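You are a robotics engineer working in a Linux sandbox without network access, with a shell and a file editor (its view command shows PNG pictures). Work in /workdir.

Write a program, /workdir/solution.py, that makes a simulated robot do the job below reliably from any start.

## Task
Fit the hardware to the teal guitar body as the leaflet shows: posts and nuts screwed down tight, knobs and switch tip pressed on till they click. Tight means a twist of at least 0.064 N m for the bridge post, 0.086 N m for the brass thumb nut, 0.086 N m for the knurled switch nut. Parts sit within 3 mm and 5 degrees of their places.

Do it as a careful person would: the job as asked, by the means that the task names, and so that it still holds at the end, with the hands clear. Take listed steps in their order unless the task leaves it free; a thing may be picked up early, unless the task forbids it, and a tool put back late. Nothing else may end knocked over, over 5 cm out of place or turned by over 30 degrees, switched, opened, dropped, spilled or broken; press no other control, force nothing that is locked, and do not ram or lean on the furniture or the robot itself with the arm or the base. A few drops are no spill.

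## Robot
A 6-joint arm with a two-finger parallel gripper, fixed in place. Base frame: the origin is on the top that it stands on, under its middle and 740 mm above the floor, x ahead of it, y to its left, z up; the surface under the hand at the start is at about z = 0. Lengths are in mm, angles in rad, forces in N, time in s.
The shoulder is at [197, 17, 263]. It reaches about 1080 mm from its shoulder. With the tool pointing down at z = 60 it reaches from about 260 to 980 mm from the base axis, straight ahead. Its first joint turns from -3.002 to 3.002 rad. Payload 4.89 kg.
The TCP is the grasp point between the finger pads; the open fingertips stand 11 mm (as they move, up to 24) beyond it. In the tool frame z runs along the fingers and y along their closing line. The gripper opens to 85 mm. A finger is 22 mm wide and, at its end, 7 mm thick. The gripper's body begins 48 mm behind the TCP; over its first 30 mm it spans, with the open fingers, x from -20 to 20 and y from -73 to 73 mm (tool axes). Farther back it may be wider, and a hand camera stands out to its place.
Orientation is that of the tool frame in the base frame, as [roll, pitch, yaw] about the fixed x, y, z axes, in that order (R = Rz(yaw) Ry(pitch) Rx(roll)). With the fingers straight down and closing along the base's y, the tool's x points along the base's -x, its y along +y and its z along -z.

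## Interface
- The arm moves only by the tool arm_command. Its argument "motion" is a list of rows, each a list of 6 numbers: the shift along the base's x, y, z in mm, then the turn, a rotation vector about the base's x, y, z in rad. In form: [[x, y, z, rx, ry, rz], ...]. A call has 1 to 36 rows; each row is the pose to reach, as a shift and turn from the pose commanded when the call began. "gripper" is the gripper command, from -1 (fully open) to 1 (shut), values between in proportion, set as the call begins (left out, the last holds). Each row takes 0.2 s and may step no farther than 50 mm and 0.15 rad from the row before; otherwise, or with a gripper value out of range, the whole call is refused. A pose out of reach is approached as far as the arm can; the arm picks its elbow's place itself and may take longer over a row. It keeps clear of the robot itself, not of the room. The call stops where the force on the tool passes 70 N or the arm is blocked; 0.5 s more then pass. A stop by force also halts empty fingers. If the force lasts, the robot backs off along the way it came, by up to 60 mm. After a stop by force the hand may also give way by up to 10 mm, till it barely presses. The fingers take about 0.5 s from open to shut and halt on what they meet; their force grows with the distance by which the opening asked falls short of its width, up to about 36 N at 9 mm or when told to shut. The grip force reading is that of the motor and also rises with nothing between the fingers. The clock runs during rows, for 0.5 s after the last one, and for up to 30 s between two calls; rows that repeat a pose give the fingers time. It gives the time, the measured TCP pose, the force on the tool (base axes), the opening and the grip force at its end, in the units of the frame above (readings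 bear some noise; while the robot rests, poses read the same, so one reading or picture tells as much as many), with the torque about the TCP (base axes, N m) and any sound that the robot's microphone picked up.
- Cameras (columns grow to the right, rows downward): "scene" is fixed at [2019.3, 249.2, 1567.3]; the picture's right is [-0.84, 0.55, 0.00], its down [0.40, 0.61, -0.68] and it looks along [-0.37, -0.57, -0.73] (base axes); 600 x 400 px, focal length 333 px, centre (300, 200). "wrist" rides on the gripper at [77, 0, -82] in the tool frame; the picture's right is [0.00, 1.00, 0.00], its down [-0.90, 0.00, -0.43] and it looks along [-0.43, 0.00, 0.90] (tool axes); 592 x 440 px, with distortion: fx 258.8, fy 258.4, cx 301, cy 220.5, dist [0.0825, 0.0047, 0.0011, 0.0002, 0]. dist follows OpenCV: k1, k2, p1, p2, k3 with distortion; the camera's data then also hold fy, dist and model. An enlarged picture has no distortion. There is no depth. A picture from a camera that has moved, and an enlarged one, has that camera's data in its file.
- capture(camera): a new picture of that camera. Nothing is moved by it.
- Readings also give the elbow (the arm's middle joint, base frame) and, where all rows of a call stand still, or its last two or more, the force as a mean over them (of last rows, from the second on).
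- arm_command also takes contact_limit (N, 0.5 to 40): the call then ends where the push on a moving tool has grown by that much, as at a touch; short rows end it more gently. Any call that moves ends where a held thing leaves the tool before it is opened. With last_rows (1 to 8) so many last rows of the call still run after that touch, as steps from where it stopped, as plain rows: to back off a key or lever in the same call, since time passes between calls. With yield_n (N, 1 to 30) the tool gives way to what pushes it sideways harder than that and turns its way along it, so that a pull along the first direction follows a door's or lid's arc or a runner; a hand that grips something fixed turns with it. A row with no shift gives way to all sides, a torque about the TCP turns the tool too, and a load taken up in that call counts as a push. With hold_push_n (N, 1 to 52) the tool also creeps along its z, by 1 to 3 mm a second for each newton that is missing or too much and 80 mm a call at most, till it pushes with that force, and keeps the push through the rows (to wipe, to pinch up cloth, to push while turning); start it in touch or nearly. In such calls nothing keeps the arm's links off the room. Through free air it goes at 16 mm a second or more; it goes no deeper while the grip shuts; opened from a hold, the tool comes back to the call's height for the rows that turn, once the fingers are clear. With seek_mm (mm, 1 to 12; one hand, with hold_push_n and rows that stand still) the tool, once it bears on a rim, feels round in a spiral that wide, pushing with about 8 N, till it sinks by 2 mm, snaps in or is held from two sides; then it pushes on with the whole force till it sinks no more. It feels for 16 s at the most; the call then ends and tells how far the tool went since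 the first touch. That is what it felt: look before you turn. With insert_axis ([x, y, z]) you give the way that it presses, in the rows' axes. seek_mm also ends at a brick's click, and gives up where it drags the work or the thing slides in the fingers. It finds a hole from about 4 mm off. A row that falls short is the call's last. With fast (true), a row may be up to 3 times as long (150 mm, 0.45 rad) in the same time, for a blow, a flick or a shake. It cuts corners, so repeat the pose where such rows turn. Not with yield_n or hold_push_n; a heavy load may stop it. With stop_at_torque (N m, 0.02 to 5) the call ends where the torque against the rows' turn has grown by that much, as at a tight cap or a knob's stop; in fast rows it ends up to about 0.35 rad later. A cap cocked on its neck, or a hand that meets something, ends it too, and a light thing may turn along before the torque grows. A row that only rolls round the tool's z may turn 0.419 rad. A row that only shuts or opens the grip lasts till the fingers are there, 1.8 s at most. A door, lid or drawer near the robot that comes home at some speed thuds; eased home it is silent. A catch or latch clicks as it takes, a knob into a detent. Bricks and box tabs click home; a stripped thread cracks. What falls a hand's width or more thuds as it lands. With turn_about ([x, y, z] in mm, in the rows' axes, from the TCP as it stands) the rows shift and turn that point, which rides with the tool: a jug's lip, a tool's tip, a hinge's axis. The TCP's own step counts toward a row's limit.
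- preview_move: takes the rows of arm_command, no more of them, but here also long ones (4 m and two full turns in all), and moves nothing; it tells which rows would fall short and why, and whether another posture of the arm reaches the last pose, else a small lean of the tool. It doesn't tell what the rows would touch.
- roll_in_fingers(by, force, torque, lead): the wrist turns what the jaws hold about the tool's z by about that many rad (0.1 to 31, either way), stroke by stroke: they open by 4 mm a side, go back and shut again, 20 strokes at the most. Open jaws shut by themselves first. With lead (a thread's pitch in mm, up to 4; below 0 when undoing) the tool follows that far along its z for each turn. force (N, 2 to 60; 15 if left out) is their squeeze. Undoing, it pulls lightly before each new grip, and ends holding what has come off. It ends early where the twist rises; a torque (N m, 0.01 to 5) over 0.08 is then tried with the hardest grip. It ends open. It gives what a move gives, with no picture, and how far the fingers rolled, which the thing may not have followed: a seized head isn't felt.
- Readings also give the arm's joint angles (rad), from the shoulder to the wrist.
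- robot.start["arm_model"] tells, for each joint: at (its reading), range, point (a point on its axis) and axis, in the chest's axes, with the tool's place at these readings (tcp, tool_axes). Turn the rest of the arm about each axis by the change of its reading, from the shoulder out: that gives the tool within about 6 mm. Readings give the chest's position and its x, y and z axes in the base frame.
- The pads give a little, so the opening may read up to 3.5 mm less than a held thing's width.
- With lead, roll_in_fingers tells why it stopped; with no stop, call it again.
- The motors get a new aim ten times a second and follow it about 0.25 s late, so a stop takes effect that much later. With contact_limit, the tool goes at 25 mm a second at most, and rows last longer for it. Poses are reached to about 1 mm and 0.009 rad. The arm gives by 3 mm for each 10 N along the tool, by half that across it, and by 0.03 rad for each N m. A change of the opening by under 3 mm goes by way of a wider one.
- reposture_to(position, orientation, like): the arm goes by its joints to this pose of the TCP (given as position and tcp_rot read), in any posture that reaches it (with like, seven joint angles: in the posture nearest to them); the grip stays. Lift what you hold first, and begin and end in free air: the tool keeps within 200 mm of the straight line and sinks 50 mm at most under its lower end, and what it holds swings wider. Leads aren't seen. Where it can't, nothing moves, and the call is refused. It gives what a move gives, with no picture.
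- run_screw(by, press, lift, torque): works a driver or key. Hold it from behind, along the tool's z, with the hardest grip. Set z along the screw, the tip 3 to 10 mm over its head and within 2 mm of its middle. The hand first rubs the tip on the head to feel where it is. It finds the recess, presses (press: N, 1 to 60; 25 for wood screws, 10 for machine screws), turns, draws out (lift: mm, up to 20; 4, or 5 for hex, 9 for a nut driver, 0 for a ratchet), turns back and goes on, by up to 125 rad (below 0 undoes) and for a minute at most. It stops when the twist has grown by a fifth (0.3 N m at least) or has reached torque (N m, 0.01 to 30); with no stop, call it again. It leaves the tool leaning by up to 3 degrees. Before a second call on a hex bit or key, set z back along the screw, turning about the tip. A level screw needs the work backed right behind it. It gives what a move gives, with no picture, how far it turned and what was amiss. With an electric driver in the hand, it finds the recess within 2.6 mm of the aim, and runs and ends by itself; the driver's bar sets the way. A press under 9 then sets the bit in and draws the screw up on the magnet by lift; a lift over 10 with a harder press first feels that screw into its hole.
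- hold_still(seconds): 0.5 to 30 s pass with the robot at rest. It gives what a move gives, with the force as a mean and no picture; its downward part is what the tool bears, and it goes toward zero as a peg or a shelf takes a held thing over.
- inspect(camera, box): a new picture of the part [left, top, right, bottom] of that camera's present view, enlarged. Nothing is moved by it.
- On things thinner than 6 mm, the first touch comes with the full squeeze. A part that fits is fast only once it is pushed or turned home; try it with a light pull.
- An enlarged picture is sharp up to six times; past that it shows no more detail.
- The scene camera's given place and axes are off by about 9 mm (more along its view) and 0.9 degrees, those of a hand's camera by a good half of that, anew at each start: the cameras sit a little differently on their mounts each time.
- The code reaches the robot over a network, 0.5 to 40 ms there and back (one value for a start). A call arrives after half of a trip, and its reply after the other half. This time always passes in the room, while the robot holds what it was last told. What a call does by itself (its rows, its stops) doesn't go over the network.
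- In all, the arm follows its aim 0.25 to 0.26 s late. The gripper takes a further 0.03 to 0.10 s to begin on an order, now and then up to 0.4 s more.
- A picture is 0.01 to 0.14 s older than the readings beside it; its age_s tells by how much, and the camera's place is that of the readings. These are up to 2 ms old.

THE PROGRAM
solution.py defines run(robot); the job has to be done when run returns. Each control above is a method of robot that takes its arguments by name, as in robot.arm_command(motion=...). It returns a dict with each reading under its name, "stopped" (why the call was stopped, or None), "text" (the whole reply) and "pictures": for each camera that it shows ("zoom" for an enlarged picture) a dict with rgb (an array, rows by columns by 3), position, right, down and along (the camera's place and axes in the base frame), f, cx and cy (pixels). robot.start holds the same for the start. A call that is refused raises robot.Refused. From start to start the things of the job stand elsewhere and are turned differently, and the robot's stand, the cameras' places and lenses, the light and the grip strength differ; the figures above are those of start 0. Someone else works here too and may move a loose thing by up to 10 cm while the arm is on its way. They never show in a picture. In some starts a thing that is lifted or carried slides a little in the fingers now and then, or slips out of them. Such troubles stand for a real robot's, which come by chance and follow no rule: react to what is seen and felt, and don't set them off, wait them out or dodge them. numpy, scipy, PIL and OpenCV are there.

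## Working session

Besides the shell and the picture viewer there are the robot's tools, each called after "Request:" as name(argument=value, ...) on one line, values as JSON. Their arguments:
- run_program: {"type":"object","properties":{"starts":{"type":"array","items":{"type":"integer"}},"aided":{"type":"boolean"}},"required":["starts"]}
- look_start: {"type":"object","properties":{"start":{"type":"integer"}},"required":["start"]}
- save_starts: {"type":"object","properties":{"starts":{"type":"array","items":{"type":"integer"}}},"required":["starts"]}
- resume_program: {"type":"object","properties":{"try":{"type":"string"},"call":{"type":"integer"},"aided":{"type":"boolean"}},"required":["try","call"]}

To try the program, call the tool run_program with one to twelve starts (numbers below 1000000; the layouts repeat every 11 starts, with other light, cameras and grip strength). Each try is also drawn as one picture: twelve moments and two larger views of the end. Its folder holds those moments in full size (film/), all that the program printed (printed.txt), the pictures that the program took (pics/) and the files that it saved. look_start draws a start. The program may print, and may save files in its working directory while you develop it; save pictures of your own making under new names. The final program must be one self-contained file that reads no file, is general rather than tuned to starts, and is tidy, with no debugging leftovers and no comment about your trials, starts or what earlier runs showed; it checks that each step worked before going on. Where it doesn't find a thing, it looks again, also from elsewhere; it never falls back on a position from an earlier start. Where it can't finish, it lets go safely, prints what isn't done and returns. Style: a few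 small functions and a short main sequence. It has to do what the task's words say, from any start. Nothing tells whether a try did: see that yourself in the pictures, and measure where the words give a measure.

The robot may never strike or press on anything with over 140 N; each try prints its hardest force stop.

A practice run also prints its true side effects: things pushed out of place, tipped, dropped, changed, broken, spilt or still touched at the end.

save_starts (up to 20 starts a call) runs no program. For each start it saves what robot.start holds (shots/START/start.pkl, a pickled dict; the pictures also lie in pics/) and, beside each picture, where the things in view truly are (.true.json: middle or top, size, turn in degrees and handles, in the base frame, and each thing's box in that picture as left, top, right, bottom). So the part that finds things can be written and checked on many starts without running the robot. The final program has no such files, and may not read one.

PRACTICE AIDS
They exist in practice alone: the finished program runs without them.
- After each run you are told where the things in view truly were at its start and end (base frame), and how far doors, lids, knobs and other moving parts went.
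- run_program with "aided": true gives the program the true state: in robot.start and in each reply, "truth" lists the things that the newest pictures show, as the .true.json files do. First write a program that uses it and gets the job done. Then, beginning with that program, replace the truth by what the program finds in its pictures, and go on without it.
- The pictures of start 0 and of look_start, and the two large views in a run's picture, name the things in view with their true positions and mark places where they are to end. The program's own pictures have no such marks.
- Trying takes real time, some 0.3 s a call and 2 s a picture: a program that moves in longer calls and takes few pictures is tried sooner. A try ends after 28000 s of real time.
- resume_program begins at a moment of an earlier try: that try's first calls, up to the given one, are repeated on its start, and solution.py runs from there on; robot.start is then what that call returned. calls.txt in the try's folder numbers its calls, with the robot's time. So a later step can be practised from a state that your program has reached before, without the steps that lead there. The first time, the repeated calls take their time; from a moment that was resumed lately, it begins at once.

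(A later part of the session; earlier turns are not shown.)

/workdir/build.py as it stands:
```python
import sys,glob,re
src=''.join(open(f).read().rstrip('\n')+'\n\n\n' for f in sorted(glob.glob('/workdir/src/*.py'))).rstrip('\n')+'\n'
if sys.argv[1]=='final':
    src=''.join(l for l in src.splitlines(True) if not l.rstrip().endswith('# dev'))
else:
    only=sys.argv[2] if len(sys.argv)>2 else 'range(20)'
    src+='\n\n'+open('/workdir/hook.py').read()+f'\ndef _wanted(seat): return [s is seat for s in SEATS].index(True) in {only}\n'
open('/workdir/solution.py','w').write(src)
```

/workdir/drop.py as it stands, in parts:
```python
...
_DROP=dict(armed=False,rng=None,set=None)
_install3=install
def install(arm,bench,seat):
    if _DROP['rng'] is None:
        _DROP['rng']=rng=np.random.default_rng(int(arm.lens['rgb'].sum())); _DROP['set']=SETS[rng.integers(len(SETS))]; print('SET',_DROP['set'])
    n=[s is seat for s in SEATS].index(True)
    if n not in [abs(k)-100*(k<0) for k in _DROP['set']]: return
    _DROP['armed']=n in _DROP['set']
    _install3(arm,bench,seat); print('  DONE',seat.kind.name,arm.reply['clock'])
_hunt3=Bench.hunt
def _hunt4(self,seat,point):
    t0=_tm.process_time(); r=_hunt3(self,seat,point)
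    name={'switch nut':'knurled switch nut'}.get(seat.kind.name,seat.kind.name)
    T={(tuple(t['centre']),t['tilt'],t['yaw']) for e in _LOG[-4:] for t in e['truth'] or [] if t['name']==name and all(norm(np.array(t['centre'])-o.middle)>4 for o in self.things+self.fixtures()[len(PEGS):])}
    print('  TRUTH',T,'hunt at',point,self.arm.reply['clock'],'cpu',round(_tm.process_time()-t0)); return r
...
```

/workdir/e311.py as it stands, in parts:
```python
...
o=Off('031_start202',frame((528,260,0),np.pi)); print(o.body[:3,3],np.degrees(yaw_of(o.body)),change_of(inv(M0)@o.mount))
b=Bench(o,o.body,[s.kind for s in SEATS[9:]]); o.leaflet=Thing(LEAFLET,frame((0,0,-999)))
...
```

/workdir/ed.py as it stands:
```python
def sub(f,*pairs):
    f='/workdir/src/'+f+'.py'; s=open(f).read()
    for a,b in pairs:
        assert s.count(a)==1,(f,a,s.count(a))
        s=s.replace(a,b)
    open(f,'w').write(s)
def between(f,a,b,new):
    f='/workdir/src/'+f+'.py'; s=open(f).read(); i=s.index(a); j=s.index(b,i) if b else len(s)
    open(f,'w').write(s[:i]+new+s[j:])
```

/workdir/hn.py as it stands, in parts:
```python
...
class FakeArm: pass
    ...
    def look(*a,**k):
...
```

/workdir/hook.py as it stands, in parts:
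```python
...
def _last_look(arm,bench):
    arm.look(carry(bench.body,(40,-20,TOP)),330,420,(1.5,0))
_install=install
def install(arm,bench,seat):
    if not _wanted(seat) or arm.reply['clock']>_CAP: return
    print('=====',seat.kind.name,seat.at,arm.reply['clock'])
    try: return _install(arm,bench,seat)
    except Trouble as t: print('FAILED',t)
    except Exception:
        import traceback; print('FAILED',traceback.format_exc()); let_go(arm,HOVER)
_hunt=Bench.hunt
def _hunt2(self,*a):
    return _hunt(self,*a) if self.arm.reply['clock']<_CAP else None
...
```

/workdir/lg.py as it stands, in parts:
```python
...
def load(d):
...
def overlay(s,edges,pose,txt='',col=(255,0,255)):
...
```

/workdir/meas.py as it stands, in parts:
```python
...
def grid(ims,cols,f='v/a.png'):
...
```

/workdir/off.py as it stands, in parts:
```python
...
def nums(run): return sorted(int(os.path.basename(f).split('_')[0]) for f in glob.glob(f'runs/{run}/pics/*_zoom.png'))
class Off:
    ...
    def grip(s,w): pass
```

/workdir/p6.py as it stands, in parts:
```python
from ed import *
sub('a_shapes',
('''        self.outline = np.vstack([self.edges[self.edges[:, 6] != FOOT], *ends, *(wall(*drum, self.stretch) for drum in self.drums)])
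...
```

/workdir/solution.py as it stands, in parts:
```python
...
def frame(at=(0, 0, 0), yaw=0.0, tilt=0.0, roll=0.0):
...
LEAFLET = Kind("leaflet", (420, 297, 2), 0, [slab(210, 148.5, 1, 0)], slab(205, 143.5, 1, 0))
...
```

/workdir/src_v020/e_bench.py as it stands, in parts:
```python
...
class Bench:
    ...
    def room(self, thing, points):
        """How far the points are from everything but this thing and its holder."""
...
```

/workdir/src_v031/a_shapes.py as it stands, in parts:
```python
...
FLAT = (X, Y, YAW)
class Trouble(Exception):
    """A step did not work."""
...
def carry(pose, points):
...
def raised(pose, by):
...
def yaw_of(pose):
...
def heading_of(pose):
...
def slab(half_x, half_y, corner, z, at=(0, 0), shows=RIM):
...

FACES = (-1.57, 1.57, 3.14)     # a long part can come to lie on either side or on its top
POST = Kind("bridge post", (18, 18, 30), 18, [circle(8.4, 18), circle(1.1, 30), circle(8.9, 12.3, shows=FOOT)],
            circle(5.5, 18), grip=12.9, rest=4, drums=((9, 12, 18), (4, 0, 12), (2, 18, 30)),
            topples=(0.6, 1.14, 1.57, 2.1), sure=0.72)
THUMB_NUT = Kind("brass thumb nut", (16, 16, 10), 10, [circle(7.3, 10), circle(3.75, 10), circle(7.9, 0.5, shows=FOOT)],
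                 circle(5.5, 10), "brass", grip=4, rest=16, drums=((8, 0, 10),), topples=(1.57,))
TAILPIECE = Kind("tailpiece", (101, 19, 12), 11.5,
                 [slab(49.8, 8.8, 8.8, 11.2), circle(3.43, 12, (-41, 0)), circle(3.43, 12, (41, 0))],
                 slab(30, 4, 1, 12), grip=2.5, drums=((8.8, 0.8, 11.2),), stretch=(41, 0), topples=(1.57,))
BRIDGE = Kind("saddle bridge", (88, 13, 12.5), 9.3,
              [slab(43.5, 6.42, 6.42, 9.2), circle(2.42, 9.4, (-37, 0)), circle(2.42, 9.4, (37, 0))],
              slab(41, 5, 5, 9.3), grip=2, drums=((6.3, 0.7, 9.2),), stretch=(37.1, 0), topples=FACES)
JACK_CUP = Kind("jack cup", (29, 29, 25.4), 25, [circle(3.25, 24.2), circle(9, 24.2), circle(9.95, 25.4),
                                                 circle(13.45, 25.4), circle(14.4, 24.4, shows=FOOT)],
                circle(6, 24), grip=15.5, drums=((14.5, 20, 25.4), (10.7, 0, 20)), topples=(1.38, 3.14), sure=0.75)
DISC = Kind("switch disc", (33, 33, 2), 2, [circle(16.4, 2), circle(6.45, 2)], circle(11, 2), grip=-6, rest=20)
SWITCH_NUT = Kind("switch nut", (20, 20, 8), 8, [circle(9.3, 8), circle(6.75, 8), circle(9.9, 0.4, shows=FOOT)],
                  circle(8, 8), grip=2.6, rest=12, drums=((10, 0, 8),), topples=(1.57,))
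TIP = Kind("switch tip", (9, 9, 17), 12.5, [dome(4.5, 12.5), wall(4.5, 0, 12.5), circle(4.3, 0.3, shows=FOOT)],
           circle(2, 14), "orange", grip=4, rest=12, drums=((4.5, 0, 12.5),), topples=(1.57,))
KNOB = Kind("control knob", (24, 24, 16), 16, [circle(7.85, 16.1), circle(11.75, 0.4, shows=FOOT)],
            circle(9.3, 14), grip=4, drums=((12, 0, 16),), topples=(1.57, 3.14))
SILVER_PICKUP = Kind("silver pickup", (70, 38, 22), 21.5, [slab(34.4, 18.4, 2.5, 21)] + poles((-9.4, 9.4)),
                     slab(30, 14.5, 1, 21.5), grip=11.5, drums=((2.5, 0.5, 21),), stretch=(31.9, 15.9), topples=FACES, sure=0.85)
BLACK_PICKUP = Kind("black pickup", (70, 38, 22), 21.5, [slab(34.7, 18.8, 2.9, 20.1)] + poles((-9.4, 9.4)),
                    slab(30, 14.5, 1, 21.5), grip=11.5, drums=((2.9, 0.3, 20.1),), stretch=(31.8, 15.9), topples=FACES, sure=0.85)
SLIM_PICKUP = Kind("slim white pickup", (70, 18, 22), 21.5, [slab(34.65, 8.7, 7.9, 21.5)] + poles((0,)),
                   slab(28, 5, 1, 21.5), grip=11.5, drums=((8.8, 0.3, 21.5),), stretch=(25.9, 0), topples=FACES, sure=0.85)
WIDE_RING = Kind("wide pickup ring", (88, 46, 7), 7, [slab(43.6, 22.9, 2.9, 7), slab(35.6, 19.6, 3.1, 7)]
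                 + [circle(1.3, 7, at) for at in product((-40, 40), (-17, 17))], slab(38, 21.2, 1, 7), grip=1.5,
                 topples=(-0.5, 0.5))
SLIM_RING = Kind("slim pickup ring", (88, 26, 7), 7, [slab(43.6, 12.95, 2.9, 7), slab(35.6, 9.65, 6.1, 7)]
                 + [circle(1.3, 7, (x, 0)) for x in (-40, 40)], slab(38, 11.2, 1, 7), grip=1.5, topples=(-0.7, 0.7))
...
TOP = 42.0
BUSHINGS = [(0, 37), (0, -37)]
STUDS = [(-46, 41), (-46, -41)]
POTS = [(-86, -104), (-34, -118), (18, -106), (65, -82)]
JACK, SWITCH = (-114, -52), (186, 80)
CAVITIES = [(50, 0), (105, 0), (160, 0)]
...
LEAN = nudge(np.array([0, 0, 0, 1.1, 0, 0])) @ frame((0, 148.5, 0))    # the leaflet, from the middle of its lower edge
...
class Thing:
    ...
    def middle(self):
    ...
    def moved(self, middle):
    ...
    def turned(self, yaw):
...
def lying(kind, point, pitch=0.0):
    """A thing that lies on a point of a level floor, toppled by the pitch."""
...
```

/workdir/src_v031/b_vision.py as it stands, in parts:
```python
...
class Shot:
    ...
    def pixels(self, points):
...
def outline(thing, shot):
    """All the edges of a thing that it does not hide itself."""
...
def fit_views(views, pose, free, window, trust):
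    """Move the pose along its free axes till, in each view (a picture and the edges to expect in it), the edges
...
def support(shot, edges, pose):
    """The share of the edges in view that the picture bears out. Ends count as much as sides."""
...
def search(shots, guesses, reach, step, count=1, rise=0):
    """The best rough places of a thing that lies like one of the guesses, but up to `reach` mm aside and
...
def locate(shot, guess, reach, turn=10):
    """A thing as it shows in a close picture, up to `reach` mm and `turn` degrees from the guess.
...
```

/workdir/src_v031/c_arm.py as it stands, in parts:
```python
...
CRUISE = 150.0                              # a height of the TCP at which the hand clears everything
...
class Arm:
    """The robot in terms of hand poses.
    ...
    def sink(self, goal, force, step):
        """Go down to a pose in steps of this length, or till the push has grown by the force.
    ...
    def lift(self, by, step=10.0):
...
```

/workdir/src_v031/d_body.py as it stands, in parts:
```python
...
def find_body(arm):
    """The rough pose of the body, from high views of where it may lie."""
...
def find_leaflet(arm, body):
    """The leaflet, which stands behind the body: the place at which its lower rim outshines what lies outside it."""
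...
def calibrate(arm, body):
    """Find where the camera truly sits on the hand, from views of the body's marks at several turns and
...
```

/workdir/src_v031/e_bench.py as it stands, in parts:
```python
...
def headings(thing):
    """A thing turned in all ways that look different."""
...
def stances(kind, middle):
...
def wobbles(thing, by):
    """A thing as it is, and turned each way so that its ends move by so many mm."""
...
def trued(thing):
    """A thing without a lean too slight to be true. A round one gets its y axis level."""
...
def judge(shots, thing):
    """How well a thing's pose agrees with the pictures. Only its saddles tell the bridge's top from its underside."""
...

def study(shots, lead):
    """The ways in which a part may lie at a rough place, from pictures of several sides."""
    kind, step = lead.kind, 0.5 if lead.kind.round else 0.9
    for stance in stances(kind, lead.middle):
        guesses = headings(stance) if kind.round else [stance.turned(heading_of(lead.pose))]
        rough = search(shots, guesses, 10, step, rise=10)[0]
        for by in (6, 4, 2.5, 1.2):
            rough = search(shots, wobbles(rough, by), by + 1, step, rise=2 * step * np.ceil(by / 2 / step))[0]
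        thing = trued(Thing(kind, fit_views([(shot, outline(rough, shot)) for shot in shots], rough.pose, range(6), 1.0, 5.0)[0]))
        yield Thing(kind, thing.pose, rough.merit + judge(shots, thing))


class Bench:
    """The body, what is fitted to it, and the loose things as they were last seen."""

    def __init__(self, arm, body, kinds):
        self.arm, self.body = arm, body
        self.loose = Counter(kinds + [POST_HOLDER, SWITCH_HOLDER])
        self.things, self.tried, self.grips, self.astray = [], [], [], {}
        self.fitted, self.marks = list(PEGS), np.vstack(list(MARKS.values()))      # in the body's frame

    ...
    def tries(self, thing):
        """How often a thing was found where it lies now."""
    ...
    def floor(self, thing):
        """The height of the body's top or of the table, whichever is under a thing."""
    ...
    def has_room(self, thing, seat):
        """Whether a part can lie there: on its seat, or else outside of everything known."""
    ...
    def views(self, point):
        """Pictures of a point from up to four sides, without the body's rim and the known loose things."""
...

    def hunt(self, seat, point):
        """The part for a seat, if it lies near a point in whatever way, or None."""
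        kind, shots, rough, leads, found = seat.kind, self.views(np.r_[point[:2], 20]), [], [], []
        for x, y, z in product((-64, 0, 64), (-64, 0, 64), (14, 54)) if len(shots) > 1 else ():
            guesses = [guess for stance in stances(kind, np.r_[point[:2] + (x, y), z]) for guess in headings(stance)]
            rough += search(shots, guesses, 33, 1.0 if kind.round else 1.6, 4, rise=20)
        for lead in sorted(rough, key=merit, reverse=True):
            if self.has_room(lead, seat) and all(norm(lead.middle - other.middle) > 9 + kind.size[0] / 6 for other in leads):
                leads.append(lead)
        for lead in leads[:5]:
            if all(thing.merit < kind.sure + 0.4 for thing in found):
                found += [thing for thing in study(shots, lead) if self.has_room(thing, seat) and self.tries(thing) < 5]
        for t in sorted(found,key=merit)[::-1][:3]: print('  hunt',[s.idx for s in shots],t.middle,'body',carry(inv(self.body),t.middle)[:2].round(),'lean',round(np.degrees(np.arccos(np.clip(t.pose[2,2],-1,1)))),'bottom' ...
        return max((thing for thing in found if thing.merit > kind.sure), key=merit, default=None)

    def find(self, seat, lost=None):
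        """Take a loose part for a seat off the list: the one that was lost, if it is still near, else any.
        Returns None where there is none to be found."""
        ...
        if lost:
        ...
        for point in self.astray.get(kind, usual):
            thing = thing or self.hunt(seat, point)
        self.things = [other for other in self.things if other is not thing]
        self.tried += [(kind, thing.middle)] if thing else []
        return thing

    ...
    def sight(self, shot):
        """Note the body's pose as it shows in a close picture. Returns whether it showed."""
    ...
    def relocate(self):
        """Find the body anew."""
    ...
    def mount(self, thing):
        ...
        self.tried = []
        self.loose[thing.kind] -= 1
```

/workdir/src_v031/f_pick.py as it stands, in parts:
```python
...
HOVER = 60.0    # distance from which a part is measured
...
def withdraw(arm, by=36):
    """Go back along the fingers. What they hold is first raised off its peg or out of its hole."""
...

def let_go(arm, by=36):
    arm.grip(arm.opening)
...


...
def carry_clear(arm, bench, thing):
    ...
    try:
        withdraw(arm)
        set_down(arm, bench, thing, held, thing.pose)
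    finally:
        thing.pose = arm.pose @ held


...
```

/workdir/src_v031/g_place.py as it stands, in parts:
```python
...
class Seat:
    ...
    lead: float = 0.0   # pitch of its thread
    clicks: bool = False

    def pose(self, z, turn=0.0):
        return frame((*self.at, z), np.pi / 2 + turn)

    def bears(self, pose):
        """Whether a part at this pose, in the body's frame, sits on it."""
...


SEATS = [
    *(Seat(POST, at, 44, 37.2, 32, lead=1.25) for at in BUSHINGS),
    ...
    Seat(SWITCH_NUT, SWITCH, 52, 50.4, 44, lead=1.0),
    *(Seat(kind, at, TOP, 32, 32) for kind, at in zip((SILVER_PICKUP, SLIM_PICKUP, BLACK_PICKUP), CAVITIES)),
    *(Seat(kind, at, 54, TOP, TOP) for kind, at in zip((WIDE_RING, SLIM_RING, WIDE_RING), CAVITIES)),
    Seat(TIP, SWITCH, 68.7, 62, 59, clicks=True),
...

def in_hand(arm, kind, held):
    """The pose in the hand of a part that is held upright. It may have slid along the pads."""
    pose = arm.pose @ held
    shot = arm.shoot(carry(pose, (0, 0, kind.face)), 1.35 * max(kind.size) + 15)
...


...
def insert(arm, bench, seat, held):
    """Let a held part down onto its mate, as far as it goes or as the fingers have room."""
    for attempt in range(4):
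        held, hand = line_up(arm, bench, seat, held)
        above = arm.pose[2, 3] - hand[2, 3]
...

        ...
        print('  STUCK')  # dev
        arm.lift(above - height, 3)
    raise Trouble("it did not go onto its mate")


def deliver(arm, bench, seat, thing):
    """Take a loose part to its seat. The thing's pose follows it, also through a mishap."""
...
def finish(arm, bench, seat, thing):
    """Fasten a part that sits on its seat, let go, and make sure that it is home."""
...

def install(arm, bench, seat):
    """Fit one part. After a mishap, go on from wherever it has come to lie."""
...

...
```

View /workdir/v/a.png

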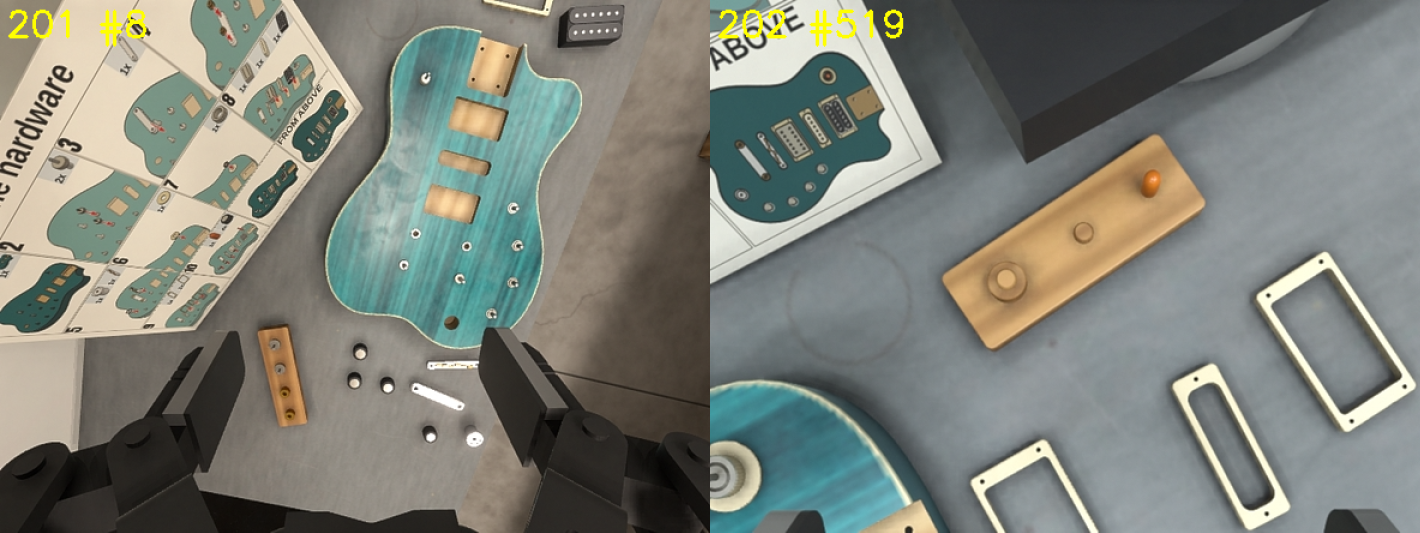

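```bash
cd /workdir && cat > p7.py <<'E'
from ed import *
between('e_bench','def study(','class Bench','''def study(shots, lead, floor):
    """The ways in which a part may lie at a rough place, flat on the floor or askew, from pictures of several sides."""
    kind, step = lead.kind, 0.5 if lead.kind.round else 0.9
    for stance in stances(kind, lead.middle):
        guesses = headings(stance) if kind.round else [stance.turned(heading_of(lead.pose) + by) for by in (-0.04, 0, 0.04)]
        flat = search(shots, [Thing(kind, raised(guess.pose, floor - stance.bottom)) for guess in guesses], 10, step, rise=0.1)[0]
        askew = search(shots, guesses, 10, step, rise=10)[0]
        for by in (6, 4, 2.5, 1.2):
            askew = search(shots, wobbles(askew, by), by + 1, step, rise=2 * step * np.ceil(by / 2 / step))[0]
        for rough, free in ((flat, FLAT), (askew, range(6))):
            thing = trued(Thing(kind, fit_views([(shot, outline(rough, shot)) for shot in shots], rough.pose, free, 1.0, 5.0)[0]))
            yield Thing(kind, thing.pose, rough.merit + judge(shots, thing))


''')
sub('e_bench',
('''    def hunt(self, seat, point):
        """The part for a seat, if it lies near a point in whatever way, or None."""
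''','''    def credit(self, thing):
        """The merit of a find, less where it does not touch the floor or was reached for in vain."""
        return thing.merit - 0.1 * (abs(thing.bottom - self.floor(thing)) > 2) - 0.04 * self.tries(thing)

    def hunt(self, seat, point, rigour=1.0):
        """The part for a seat, if it lies near a point in whatever way, or None."""
'''),
('''                found += [thing for thing in study(shots, lead) if self.has_room(thing, seat) and self.tries(thing) < 5]
''','''                found += [thing for thing in study(shots, lead, self.floor(lead))
                          if self.has_room(thing, seat) and self.tries(thing) < 5]
'''),
('if thing.merit > kind.sure), key=merit, default=None)','if thing.merit > rigour * kind.sure), key=self.credit, default=None)'),
('''            thing = thing or self.hunt(seat, point)
''','''            thing = thing or self.hunt(seat, point)
        thing = thing or lost and self.hunt(seat, lost.middle, 0.8)
'''),
('''        self.loose[thing.kind] -= 1
''','''        self.loose[thing.kind] -= 1

    def unmount(self, seat):
        """Note that the part of a seat has come loose again."""
        self.fitted = [thing for thing in self.fitted if thing.kind is not seat.kind or norm(thing.middle[:2] - seat.at) > 5]
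        self.loose[seat.kind] += 1
'''))
sub('f_pick',
('''def let_go(''','''def ease_off(arm, by):
    """Draw a held part gently up from the body. One that binds on its mate is left there."""
    if arm.sink(raised(arm.aim, by), 6, 1.5) < -2:
        arm.grip(arm.opening)
        raise Trouble("it binds")


def let_go('''))
sub('g_place',
('''    """Let a held part down onto its mate, as far as it goes or as the fingers have room."""
    for attempt in range(4):
''','''    """Let a held part down onto its mate, as far as it goes or as the fingers have room. A long part gets one try
    to a grip, since a push on its end turns it in the fingers."""
    for attempt in range(4 if seat.kind.round else 1):
'''),
('''        arm.lift(above - height, 3)
''','''        ease_off(arm, above + 6 - height)
'''),
('''    try:
        withdraw(arm)
        if arm.load''','''    try:
        if bench.floor(thing):
            ease_off(arm, 12)
        withdraw(arm)
        if arm.load'''))
between('g_place','SEATS = [','\n\ndef in_hand','''STEPS = [
    [Seat(POST, at, 44, 37.2, 32, lead=1.25) for at in BUSHINGS],
    [Seat(TAILPIECE, (-46, 0), 64, 46, 46)],
    [Seat(THUMB_NUT, at, 64, 64, 58, lead=1.0) for at in STUDS],
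    [Seat(JACK_CUP, JACK, TOP, 22, 22), Seat(BRIDGE, (0, 0), 62, 50, 50)],
    [Seat(DISC, SWITCH, 52, TOP, TOP)],
    [Seat(SWITCH_NUT, SWITCH, 52, 50.4, 44, lead=1.0)],
    [Seat(kind, at, TOP, 32, 32) for kind, at in zip((SILVER_PICKUP, SLIM_PICKUP, BLACK_PICKUP), CAVITIES)],
    [Seat(kind, at, 54, TOP, TOP) for kind, at in zip((WIDE_RING, SLIM_RING, WIDE_RING), CAVITIES)],
    [Seat(TIP, SWITCH, 68.7, 62, 59, clicks=True), *(Seat(KNOB, at, 56.2, 48, 45, clicks=True) for at in POTS)],
]
SEATS = [seat for step in STEPS for seat in step]
''')
between('g_place','def install(',None,'''def install(arm, bench, seat, thing=None):
    """Fit one part. After a mishap, go on from wherever it has come to lie. Returns whether it is fitted."""
    for _ in range(16):
        try:
            thing = bench.find(seat, thing)
            if not thing:
                break
            if not seat.bears(inv(bench.body) @ thing.pose):
                free(arm, bench, thing)
                deliver(arm, bench, seat, thing)
            finish(arm, bench, seat, thing)
            print(f"{seat.kind.name}: fitted")
            return True
        except Trouble as trouble:
            print(f"{seat.kind.name}: {trouble}, trying again")
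            print('  TROUBLE at',arm.reply['clock'],arm.pose[:3,3],thing and thing.middle)  # dev
            with suppress(Trouble):
                let_go(arm, HOVER)
    print(f"{seat.kind.name}: {'could not be fitted' if thing else 'not found'}")
    return False


def still_home(arm, bench, seat):
    """Whether a part that was fitted still shows on its seat."""
    for _ in range(2):
        shot = arm.look(carry(bench.body, (*seat.at, TOP)), 170, 190, (0, 1.5, -1.5))
        if shot and bench.sight(shot):
            thing = locate(shot, Thing(seat.kind, bench.body @ seat.pose(seat.home)), 4, 4)
            print('  still',seat.kind.name,shot.idx,round(thing.merit,2),(inv(bench.body)@thing.pose)[:2,3]-seat.at,round(np.degrees(yaw_of(inv(bench.body)@thing.pose)),1))  # dev
            return thing.merit > 0.95 and seat.bears(inv(bench.body) @ thing.pose)
        bench.relocate()
    return False


def assemble(arm, bench, undone):
    """Take the leaflet's steps in order. A part that fails gets another turn after the others of its step.
    In the end, those that merely lie on their seats are checked once more."""
    for step in STEPS:
        for seat in step * 2:
            if seat in undone and install(arm, bench, seat):
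                undone.remove(seat)
        if set(step) & set(undone):
            raise Trouble("a step could not be finished")
    arm.grip(85)
    for seat in SEATS:
        if seat.loose and not still_home(arm, bench, seat):
            print(f"{seat.kind.name}: it is no longer on its seat")
            undone.append(seat)
            bench.unmount(seat)
            if install(arm, bench, seat, Thing(seat.kind, bench.body @ seat.pose(seat.home))):
                undone.remove(seat)


def run(robot):
    arm, undone = Arm(robot), list(SEATS)
    try:
        body = find_body(arm)
        arm.rear = body[:3, 1]
        arm.leaflet = find_leaflet(arm, body)
        print('leaflet',(inv(body)@arm.leaflet.pose@inv(LEAN))[:2,3],round(np.degrees(yaw_of(inv(body)@arm.leaflet.pose@inv(LEAN)))),arm.leaflet.merit)  # dev
        bench = Bench(arm, calibrate(arm, body), [seat.kind for seat in SEATS])
        print('body',bench.body[:3,3],np.degrees(yaw_of(bench.body)))  # dev
        assemble(arm, bench, undone)
        _last_look(arm, bench)  # dev
    except (Trouble, robot.Refused) as trouble:
        print(f"Stopped: {trouble}")
    with suppress(Trouble, robot.Refused):
        arm.lift(max(CRUISE - arm.pose[2, 3], 10), 30)
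    print(f"Not fitted: {', '.join(seat.kind.name for seat in undone)}" if undone else "All parts are fitted")
''')
sub('g_place',
('''    clicks: bool = False

''','''    clicks: bool = False
    loose: bool = False     # whether nothing holds the part down in the end

'''),
('Seat(JACK_CUP, JACK, TOP, 22, 22), Seat(BRIDGE, (0, 0), 62, 50, 50)','Seat(JACK_CUP, JACK, TOP, 22, 22, loose=True), Seat(BRIDGE, (0, 0), 62, 50, 50, loose=True)'),
('TOP, 32, 32) for','TOP, 32, 32, loose=True) for'),
('54, TOP, TOP) for','54, TOP, TOP, loose=True) for'))
E
python p7.py && python build.py final && python -c "import solution" && python e312.py 2>&1 | grep -v "^1[67]" | head; python e311.py | tail -4; sed -n 48,60p hn.py
```

```text
[ 308.9  -480.19    0.2 ] 89.84932008327428 [-2.7   2.26 -3.28  0.    0.01  0.01]
  hunt [163, 170, 174, 179] [ 441.75 -744.      5.9 ] body [-263. -134.] lean 0 bottom -0.1 1.54
  hunt [163, 170, 174, 179] [ 441.53 -745.53    5.89] body [-265. -133.] lean 25 bottom -3.6 1.37
  hunt [163, 170, 174, 179] [ 442.2 -744.5    9.4] body [-264. -134.] lean 90 bottom -0.1 0.88
19.099640369415283
Traceback (most recent call last):
  File "/workdir/e312.py", line 15, in <module>
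    for t in study(shots,tp): print('   study',t.middle,np.degrees(Rotation.from_matrix(t.pose[:3,:3]).as_euler('ZYX')),round(t.merit,2),round(judge(shots,t),2))
             ~~~~~^^^^^^^^^^
TypeError: study() missing 1 required positional argument: 'floor'
  hunt [489, 492, 496, 499] [186.23 413.87  26.16] body [ 345. -152.] lean 104 bottom 5.1 0.94
  hunt [489, 492, 496, 499] [159.49 413.85  24.92] body [ 371. -152.] lean 98 bottom 4.5 0.83
  hunt [489, 492, 496, 499] [162.92 412.69  22.75] body [ 368. -151.] lean 146 bottom 2.9 0.82
53.67237830162048
def runhunt(c):
    b=bench_of(c); f=io.StringIO(); t0=time.process_time()
    with contextlib.redirect_stdout(f): r=b.hunt(c['seat'],c['point'])
    return r,[' '.join(l.split()[-5:][::4]) for l in f.getvalue().splitlines()],time.process_time()-t0
def allcases(starts=range(163,175)):
    seen=set()
    for s in starts:
        for c in cases(f'029_start{s}'):
            T=c['truth'][0] if c['truth'] else None
            near=T and norm(np.subtract(T[0][:2],c['point'][:2]))<80
            key=(s,c['seat'].kind.name,T and T[0]) if near else (s,c['idx'][0])
            if key in seen: continue
            seen.add(key); c['near']=bool(near); c['T']=T; yield c
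```

```bash
cd /workdir && sed -i 's/^o.q=.*hunt.*$//' e311.py && cat > e313.py <<'E'
exec(open('e311.py').read())
o.q=[489,492,496,499]; shots=b.views(np.array([170,405,20.]))
best_=[]
for yaw in np.radians(np.arange(84,108,3)):
  g=[lying(SILVER_PICKUP,(0,0,0),r).moved(np.array([168,413,20.5])).turned(yaw) for r in np.radians([-150,-140,-130,-120,-110,110,120,130,140,150])]
  best_.append(search(shots,g,5,0.9,rise=3.6)[0])
t=max(best_,key=merit); print(t.merit,t.middle,np.degrees(Rotation.from_matrix(t.pose[:3,:3]).as_euler('ZYX')))
p=fit_views([(s,outline(t,s)) for s in shots],t.pose,range(6),1.0,5.0)[0]; T=Thing(t.kind,p); print(judge(shots,T),T.middle,T.bottom,[round(support(s,outline(T,s),p),2) for s in shots])
ims=[]
for s in shots:
    im=overlay(s,outline(T,s),p); im[s.clear==0]//=2; c=s.pixels(T.middle).astype(int); ims.append(cv2.resize(im[max(c[1]-100,0):c[1]+100,c[0]-130:c[0]+130],None,fx=2.5,fy=2.5,interpolation=cv2.INTER_CUBIC))
grid(ims,2)
E
python e313.py | tail -2
```

```text
0.4407687783241272 [167.1 413.   20.5] [ 93.  -0. 130.]
0.4989601460318712 [166.7  413.08  21.18] -0.18017847941070997 [np.float64(0.61), np.float64(0.49), np.float64(0.48), np.float64(0.81)]
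```

View /workdir/v/a.png

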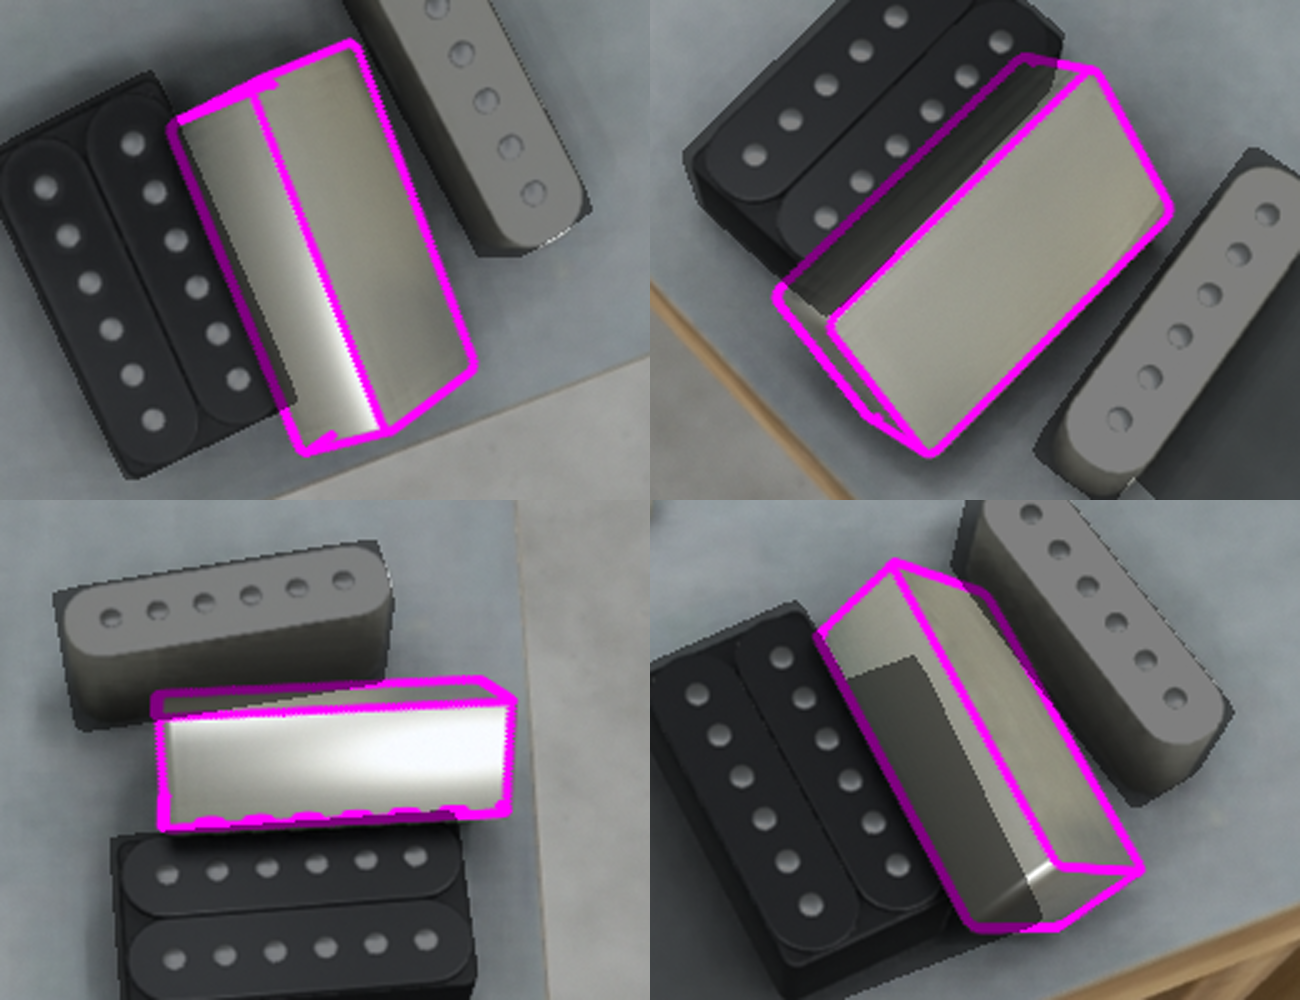

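```bash
cd /workdir && python - <<'E'
from ed import *
import re
sub('a_shapes',('''FACES = (-1.57, 1.57, 3.14)     # a long part can come to lie on either side or on its top
''','''FACES = (-1.57, 1.57, 3.14)     # a long part can come to lie on either side or on its top,
LEANS = (-2.3, -0.8, 0.8, 2.3)  # a tall one also against its neighbour
'''),
('''                     slab(30, 14.5, 1, 21.5), grip=11.5, drums=((2.5, 0.5, 21),), stretch=(31.9, 15.9), topples=FACES, sure=0.85)''',
'''                     slab(30, 14.5, 1, 21.5), grip=11.5, drums=((2.5, 0.5, 21),), stretch=(31.9, 15.9),
                     topples=FACES + LEANS, sure=0.85)'''),
('''                    slab(30, 14.5, 1, 21.5), grip=11.5, drums=((2.9, 0.3, 20.1),), stretch=(31.8, 15.9), topples=FACES, sure=0.85)''',
'''                    slab(30, 14.5, 1, 21.5), grip=11.5, drums=((2.9, 0.3, 20.1),), stretch=(31.8, 15.9),
                    topples=FACES + LEANS, sure=0.85)'''))
E
cat > e314.py <<'E'
exec(open('e311.py').read())
o.q=[489,492,496,499]; t0=time.time(); r=b.hunt(SEATS[9],np.array([170,405,20.])); print(time.time()-t0, r.middle)
E
(OMP_NUM_THREADS=1 timeout 570 python hn.py "[163,164,165,166]" > h1.txt 2>&1 &) ; OMP_NUM_THREADS=1 python e314.py | tail -4; cat h1.txt; head -70 h0.txt | cut -c1-150
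```

```text
  hunt [489, 492, 496, 499] [166.69 413.06  21.22] body [ 364. -151.] lean 135 bottom -0.0 0.98
  hunt [489, 492, 496, 499] [167.83 413.11  21.4 ] body [ 363. -151.] lean 132 bottom -0.1 0.98
  hunt [489, 492, 496, 499] [169.33 412.96  20.59] body [ 361. -151.] lean 127 bottom -1.2 0.89
106.30269861221313 [166.69 413.06  21.22]
163 21 silver pickup      near 180 d1.2 z0.3 ['lean 1.16', 'lean 1.14', 'lean 1.13'] 106 s
132 0 bridge post 0 [ 253. -547.   57.] d 1 true [ 1.81  0.55 -0.  ] false [0.9  0.97 1.11] 63
132 1 bridge post 0 [ 328. -531.   57.] d 0 true [ 1.76  0.23 -0.  ] false [1.15 1.22 1.31] 282
132 2 brass thumb nut 180 [ 376. -335.   47.] d 24 true [ 1.5   0.16 -0.  ] false [] 83
132 3 jack cup 79 [ 327. -323.   45.] d 61 true [ 0.91  3.91 -1.38] false [0.95 0.96 0.97] 106
132 4 switch nut no truth
132 5 switch tip no truth
132 6 control knob 0 [ 262. -363.   50.] d 2 true [ 1.85  0.26 -0.  ] false [0.87 1.39 1.39] 41
132 7 control knob 137 [ 320. -372.   46.] d 37 true [ 0.96  0.79 -3.14] false [0.9  0.9  0.93] 25
132 8 saddle bridge 0 [ 376. -602.   48.] d 1 true [ 1.48  2.52 -0.  ] false [1.01 1.03 1.51] 28
132 9 slim pickup ring 60 [ 308. -391.   55.] d 17 true [0 0 0] false [0.68 0.75 0.77] 37
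133 0 bridge post 121 [ 226. -631.    9.] d 34 true [ 0.81  0.78 -2.1 ] false [0.83 0.84 0.88] 164
133 1 brass thumb nut 90 [ 297. -344.   50.] d 11 true [ 0.92  1.33 -0.  ] false [] 35
133 2 jack cup 180 [ 396. -909.   13.] d 134 true [0 0 0] false [1.01 1.03 1.04] 62
133 3 switch nut 90 [ 336. -320.   42.] d 145 true [0 0 0] false [0.98 1.19 1.2 ] 24
133 4 switch tip 90 [ 243. -206.    4.] d 11 true [ 1.29  3.96 -0.  ] false [] 18
133 5 control knob 180 [ 272. -299.   50.] d 30 true [ 1.29  0.18 -3.14] false [0.77 0.78 0.78] 21
133 6 control knob 180 [ 383. -525.   50.] d 41 true [ 1.51  0.56 -3.14] false [0.56 0.69 1.55] 18
133 7 silver pickup 0 [ 310. -430.   43.] d 1 true [ 1.57  0.48 -0.  ] false [0.65 0.84 0.87] 14
133 8 slim white pickup 90 [ 431. -164.   31.] d 14 true [ 0.95  4.91 -0.  ] false [0.76 0.85 0.88] 16
133 9 saddle bridge 0 [ 366. -624.   48.] d 0 true [ 1.54  2.83 -0.  ] false [1.05 1.05 1.48] 20
134 0 bridge post 65 [ 180. -655.    9.] d 23 true [ 1.01  0.76 -1.17] false [0.85 0.86 0.91] 89
134 1 bridge post 65 [ 260. -317.   51.] d 15 true [ 1.11  0.38 -1.17] false [1.08 1.23 1.26] 88
134 2 brass thumb nut 90 [ 280. -284.   50.] d 9 true [ 1.51  0.3  -1.57] false [] 17
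134 3 jack cup 79 [ 348. -700.   13.] d 24 true [ 0.84  0.52 -1.38] false [1.06 1.12 1.12] 26
134 4 switch nut 0 [ 212. -546.   46.] d 5 true [ 1.91  0.18 -0.  ] false [0.99 1.02 1.02] 23
134 5 switch tip 90 [ 289. -105.    5.] d 43 true [ 1.41  0.46 -1.57] false [] 17
134 6 control knob 180 [ 315. -436.   40.] d 37 true [ 1.37  0.49 -3.14] false [0.67 0.68 1.07] 26
134 7 control knob 180 [ 215. -449.   50.] d 37 true [ 1.51  0.98 -3.14] false [1.11 1.22 1.24] 39
134 8 slim pickup ring 0 [317. -96.   4.] d 31 true [ 1.79  0.33 -0.  ] false [1.12 1.13 1.22] 29
134 9 silver pickup 0 [ 341. -399.   53.] d 1 true [ 1.58  0.47 -0.  ] false [1.02 1.02 1.04] 19
135 0 bridge post 65 [ 325. -425.   41.] d 81 true [0 0 0] false [1.02 1.24 1.3 ] 105
135 1 bridge post 0 [ 316. -542.   57.] d 1 true [ 1.76  0.46 -0.  ] false [1.03 1.1  1.2 ] 115
135 2 brass thumb nut 90 [ 290. -423.   40.] d 21 true [ 0.87  2.54 -0.  ] false [] 42
135 3 jack cup 180 [ 360. -392.   54.] d 45 true [ 1.    2.83 -0.  ] false [0.81 0.82 0.83] 64
135 4 switch nut no truth
135 5 switch tip no truth
135 6 control knob 180 [ 205. -537.   50.] d 32 true [ 1.32  0.38 -3.14] false [1.25 1.54 1.57] 61
135 7 control knob no truth
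135 8 slim pickup ring 10 [ 332. -317.   43.] d 1 true [ 1.43  1.19 -0.  ] false [0.68 0.8  0.88] 35
135 9 silver pickup 25 [ 442. -203.   26.] d 27 true [ 1.12  4.2  -0.  ] false [0.58 0.79 0.94] 33
135 10 saddle bridge 90 [ 389. -640.    6.] d 4 true [ 1.26  1.43 -0.  ] false [0.96 1.24 1.33] 39
136 0 bridge post 121 [512. 308.  51.] d 22 true [ 1.14  0.37 -2.1 ] false [1.45 1.46 1.49] 111
136 1 brass thumb nut 90 [471. 239.  40.] d 13 true [ 0.91  2.18 -0.  ] false [] 30
136 2 jack cup 180 [602. 191.  55.] d 46 true [ 1.   3.8 -0. ] false [0.91 0.94 0.94] 37
136 3 switch nut 90 [375. 244.  42.] d 8 true [0 0 0] false [1.06 1.2  1.2 ] 21
136 4 switch tip 0 [218. 207.   9.] d 0 true [ 1.91  0.7  -0.  ] false [] 20
136 5 control knob 136 [307. 275.  39.] d 21 true [ 1.23  1.28 -3.14] false [0.92 0.92 1.17] 32
136 6 control knob 180 [392. 279.  50.] d 31 true [ 1.14  0.38 -3.14] false [0.76 0.87 0.89] 21
136 7 tailpiece 0 [576. 259.  52.] d 0 true [ 1.85  0.35 -0.  ] false [1.03 1.04 1.08] 20
136 8 switch disc 0 [229. 180.   1.] d 4 true [ 1.92  0.25 -0.  ] false [0.51 0.56 0.59] 2
136 9 silver pickup 0 [333. 365.  53.] d 0 true [ 1.69  0.56 -0.  ] false [0.59 0.61 0.85] 19
137 0 bridge post 0 [ 226. -582.   57.] d 1 true [ 1.84  0.71 -0.  ] false [0.74 1.06 1.18] 63
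137 1 bridge post 0 [ 285. -585.   57.] d 1 true [ 1.8   0.55 -0.  ] false [1.07 1.1  1.13] 69
137 2 brass thumb nut 90 [ 287. -379.   40.] d 13 true [ 0.93  2.4  -0.  ] false [] 16
137 3 jack cup 79 [ 323. -436.   45.] d 36 true [ 0.85  4.33 -1.38] false [0.93 0.94 0.97] 34
137 4 switch nut 90 [ 374. -502.   52.] d 9 true [ 1.12  1.64 -1.57] false [1.12 1.18 1.24] 22
137 5 switch tip 90 [ 232. -263.   46.] d 12 true [ 1.37  4.08 -0.  ] false [] 20
137 6 control knob 180 [ 368. -290.   50.] d 39 true [ 1.37  0.48 -3.14] false [0.94 1.   1.1 ] 31
137 7 control knob 180 [ 349. -561.   50.] d 37 true [ 1.38  0.56 -3.14] false [0.9  1.23 1.24] 26
137 8 saddle bridge 90 [ 349. -541.   48.] d 7 true [ 1.18  0.79 -0.  ] false [0.57 0.57 1.13] 23
137 9 silver pickup 0 [ 330. -399.   53.] d 9 true [ 1.69  0.24 -0.  ] false [0.95 0.98 1.01] 20
137 10 wide pickup ring 0 [ 345. -303.   45.] d 28 true [ 1.79  0.65 -0.  ] false [0.98 0.98 1.04] 24
138 0 bridge post 65 [ 345. -265.   51.] d 14 true [ 1.01  0.59 -1.17] false [0.99 0.99 0.99] 76
138 1 bridge post 0 [ 337. -529.   57.] d 1 true [ 1.78  0.41 -0.  ] false [1.32 1.4  1.44] 72
138 2 brass thumb nut 180 [ 223. -533.   47.] d 23 true [0 0 0] false [] 24
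138 3 jack cup 0 [ 375. -769.   25.] d 1 true [ 1.73  0.36 -0.  ] false [0.95 0.96 0.97] 38
138 4 switch nut no truth
138 5 switch tip no truth
138 6 control knob no truth
138 7 control knob no truth
```

```bash
cd /workdir && python - <<'E'
s=open('hook.py').read()
a=s.index('_install=install'); b=s.index('_hunt=Bench.hunt')
s=s[:a]+'''_install=install
def install(arm,bench,seat,thing=None):
    if not _wanted(seat) or arm.reply['clock']>_CAP: return True
    print('=====',seat.kind.name,seat.at,arm.reply['clock'])
    try: return _install(arm,bench,seat,thing)
    except Exception:
        import traceback; print('FAILED',traceback.format_exc()); let_go(arm,HOVER)
_still=still_home
def still_home(arm,bench,seat): return _still(arm,bench,seat) if _wanted(seat) and arm.reply['clock']<_CAP else True
'''+s[b:]
open('hook.py','w').write(s)
s=open('drop.py').read()
s=s.replace('def install(arm,bench,seat):','def install(arm,bench,seat,thing=None):').replace("for k in _DROP['set']]: return\n","for k in _DROP['set']]: return True\n").replace("_install3(arm,bench,seat); print('  DONE',seat.kind.name,arm.reply['clock'])","r=_install3(arm,bench,seat,thing); print('  DONE',seat.kind.name,r,arm.reply['clock']); return r")
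s=s.replace("def _hunt4(self,seat,point):","def _hunt4(self,seat,point,*a):").replace("_hunt3(self,seat,point)","_hunt3(self,seat,point,*a)")
s+='''_still3=still_home
def still_home(arm,bench,seat): return _still3(arm,bench,seat) if SEATS.index(seat) in [abs(k)-100*(k<0) for k in _DROP['set']] else True
'''
open('drop.py','w').write(s)
E
cat > rs.py <<'E'
# rs.py RUN done_count "python body": dev build that goes on from a moment of a final-build run
import sys,subprocess,pickle,numpy as np
from off import *
run,done,code=sys.argv[1],int(sys.argv[2]),sys.argv[3]
mount,body=pickle.load(open(f'runs/{run}/cal.pkl','rb'))
subprocess.run(['python','build.py','dev'])
open('solution.py','a').write(f'''
def _run(robot):
    arm=Arm(robot); arm.mount=arm.mount@np.array({(inv(M0)@mount).tolist()}); body=np.array({body.tolist()})
    arm.rear=body[:3,1]; arm.leaflet=Thing(LEAFLET,body@frame((40,900,0))@LEAN)
    bench=Bench(arm,body,[s.kind for s in SEATS])
    for s in SEATS[:{done}]: bench.mount(Thing(s.kind,s.pose(s.home)))
    def leaflet(): arm.leaflet=None; arm.leaflet=find_leaflet(arm,body)
'''+''.join('    '+l+'\n' for l in code.splitlines()))
E
python - <<'E'
from off import nums
for run,ns in (('031_start202',(479,489)),('031_start209',(312,323))):
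    c=[int(l.split()[0]) for l in open(f'runs/{run}/calls.txt') if 'inspect' in l]; N=nums(run); print(len(c),len(N),[c[N.index(n)] for n in ns])
E
python rs.py 031_start202 9 "leaflet(); bench.survey()
install(arm,bench,SEATS[9],Thing(SILVER_PICKUP,frame((168,398,25),1.57)))
for s in SEATS[10:12]: install(arm,bench,s)
arm.grip(85)
for s in SEATS[:12]:
    if s.loose: print(still_home(arm,bench,s))"; python -c "import solution"; cat h1.txt
```

```text
137 137 [437, 447]
145 145 [276, 286]
163 21 silver pickup      near 180 d1.2 z0.3 ['lean 1.16', 'lean 1.14', 'lean 1.13'] 106 s
```

Request:
resume_program(try="031_start202", call=447, aided=false)

```text
start 202: the program crashed; ended at 1159 s after 0 calls; force stops 0; side effects: none; picture: runs/034_start202/film.png
truly, at the start (base frame, mm): black pickup middle [198.0, 405.0, 11.0], turned -172.0 degrees; wide pickup ring middle [226.0, 281.0, 4.0], turned -179.0 degrees; slim white pickup middle [130.0, 392.0, 11.0], turned -169.0 degrees; slim pickup ring middle [119.0, 289.0, 4.0], turned 178.0 degrees; silver pickup middle [50.0, 390.0, 11.0], turned -163.0 degrees; wide pickup ring middle [42.0, 267.0, 4.0], turned -176.0 degrees; saddle bridge middle [744.0, 351.0, 6.0], turned -180.0 degrees; tailpiece middle [806.0, 346.0, 6.0], turned 168.0 degrees; jack cup middle [905.0, 347.0, 13.0], turned -172.0 degrees; bridge post middle [689.0, 57.0, 19.0], turned -177.0 degrees; bridge post middle [647.0, 55.0, 19.0], turned -177.0 degrees; brass thumb nut middle [730.0, 60.0, 21.0], turned -177.0 degrees; brass thumb nut middle [772.0, 62.0, 21.0], turned -177.0 degrees; control knob middle [727.0, 271.0, 8.0], turned -174.0 degrees; control knob middle [749.0, 157.0, 8.0], turned -153.0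 degrees; control knob middle [808.0, 197.0, 8.0], turned 163.0 degrees
truly, at the end (base frame, mm): black pickup middle [203.0, 405.0, 11.0], turned -176.0 degrees; wide pickup ring middle [226.0, 281.0, 4.0], turned -179.0 degrees; slim white pickup middle [130.0, 392.0, 11.0], turned -169.0 degrees; slim pickup ring middle [119.0, 289.0, 4.0], turned 178.0 degrees; silver pickup middle [167.0, 413.0, 20.0], turned 3.0 degrees; wide pickup ring middle [42.0, 267.0, 4.0], turned -176.0 degrees; tailpiece middle [574.0, 259.0, 52.0], turned 179.0 degrees; teal guitar body middle [477.0, 262.0, 35.0], turned 179.0 degrees; switch parts holder middle [139.0, 153.0, 12.0], turned -175.0 degrees
...................................................................................................................................................................................................................................................................................................................................................................................................................................................................................................................................................................................................................................................................................................................................................................................................................................................................................................................................................................................................................................................................................................................................................................................................................................................................................................................................................................
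Traceback (most recent call last):
  File "solution.py", line 1564, in run
    try: _run2(robot)
         ~~~~~^^^^^^^
  File "solution.py", line 1544, in run
    try: _run(robot)
         ~~~~^^^^^^^
  File "solution.py", line 1585, in _run
    arm=Arm(robot); arm.mount=arm.mount@np.array([[0.9999707530160787, -0.006017585762404399, 0.004720357406871774, -1.8383115398945915], [0.005980383816049925, 0.999951257261187, 0.007856087523944134, 5.1824430101814265], [-0.004767402004155876, -0.007827628208036624, 0.9999579991753492, 11.922547528897752], [0.0, 0.0, 0.0, 1.0]]); body=np.array([[-0.9999878758875882, -0.00492423373014305, 0.0, 530.0155886556843], [0.004924233730143049, -0.9999878758875882, 0.0, 260.35525585979343], [0.0, 0.0, 0.9999999999999998, 0.32415536569452463], [0.0, 0.0, 0.0, 1.0]])
  File "solution.py", line 562, in __init__
    self.lens = robot.start["pictures"]["wrist"]
                ~~~~~~~~~~~~~~~~~~~~~~~^^^^^^^^^
KeyError: 'wrist'
```

```bash
cd /workdir && sed -i "s/^def _run(robot):$/def _run(robot):\n    robot.start['pictures']={{c:robot.capture(camera=c)['pictures'][c] for c in ('scene','wrist')}}/" rs.py && python rs.py 031_start202 9 "leaflet(); bench.survey()
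install(arm,bench,SEATS[9],Thing(SILVER_PICKUP,frame((168,398,25),1.57)))
for s in SEATS[10:12]: install(arm,bench,s)
arm.grip(85)
for s in SEATS[:12]:
    if s.loose: print(still_home(arm,bench,s))"; python -c "import solution"; tail -14 solution.py | cut -c1-150; cat h1.txt
```

```text
def _run(robot):
    robot.start['pictures']={c:robot.capture(camera=c)['pictures'][c] for c in ('scene','wrist')}
    arm=Arm(robot); arm.mount=arm.mount@np.array([[0.9999707530160787, -0.006017585762404399, 0.004720357406871774, -1.8383115398945915], [0.005980383
    arm.rear=body[:3,1]; arm.leaflet=Thing(LEAFLET,body@frame((40,900,0))@LEAN)
    bench=Bench(arm,body,[s.kind for s in SEATS])
    for s in SEATS[:9]: bench.mount(Thing(s.kind,s.pose(s.home)))
    def leaflet(): arm.leaflet=None; arm.leaflet=find_leaflet(arm,body)
    leaflet(); bench.survey()
    install(arm,bench,SEATS[9],Thing(SILVER_PICKUP,frame((168,398,25),1.57)))
    for s in SEATS[10:12]: install(arm,bench,s)
    arm.grip(85)
    for s in SEATS[:12]:
        if s.loose: print(still_home(arm,bench,s))
163 21 silver pickup      near 180 d1.2 z0.3 ['lean 1.16', 'lean 1.14', 'lean 1.13'] 106 s
163 27 silver pickup      near 90 d0.9 z42.8 ['lean 1.08', 'lean 1.06', 'lean 1.06'] 101 s
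163 33 silver pickup      near 0 d0.5 z41.9 ['lean 1.29', 'lean 1.2', 'lean 1.17'] 67 s
163 44 slim white pickup  near 0 d0.7 z0.4 ['lean 1.44', 'lean 1.4', 'lean 1.33'] 31 s
163 51 slim white pickup  near 11 d0.2 z32.1 ['lean 1.55', 'lean 1.33', 'lean 0.95'] 31 s
163 64 wide pickup ring   near 13 d0.7 z41.8 ['lean 1.67', 'lean 1.67', 'lean 1.13'] 23 s
163 77 slim pickup ring   near 0 d0.8 z41.9 ['lean 1.7', 'lean 1.68', 'lean 1.68'] 21 s
164 17 silver pickup      near 90 d0.8 z-0.1 ['lean 1.09', 'lean 1.09', 'lean 1.09'] 104 s
```

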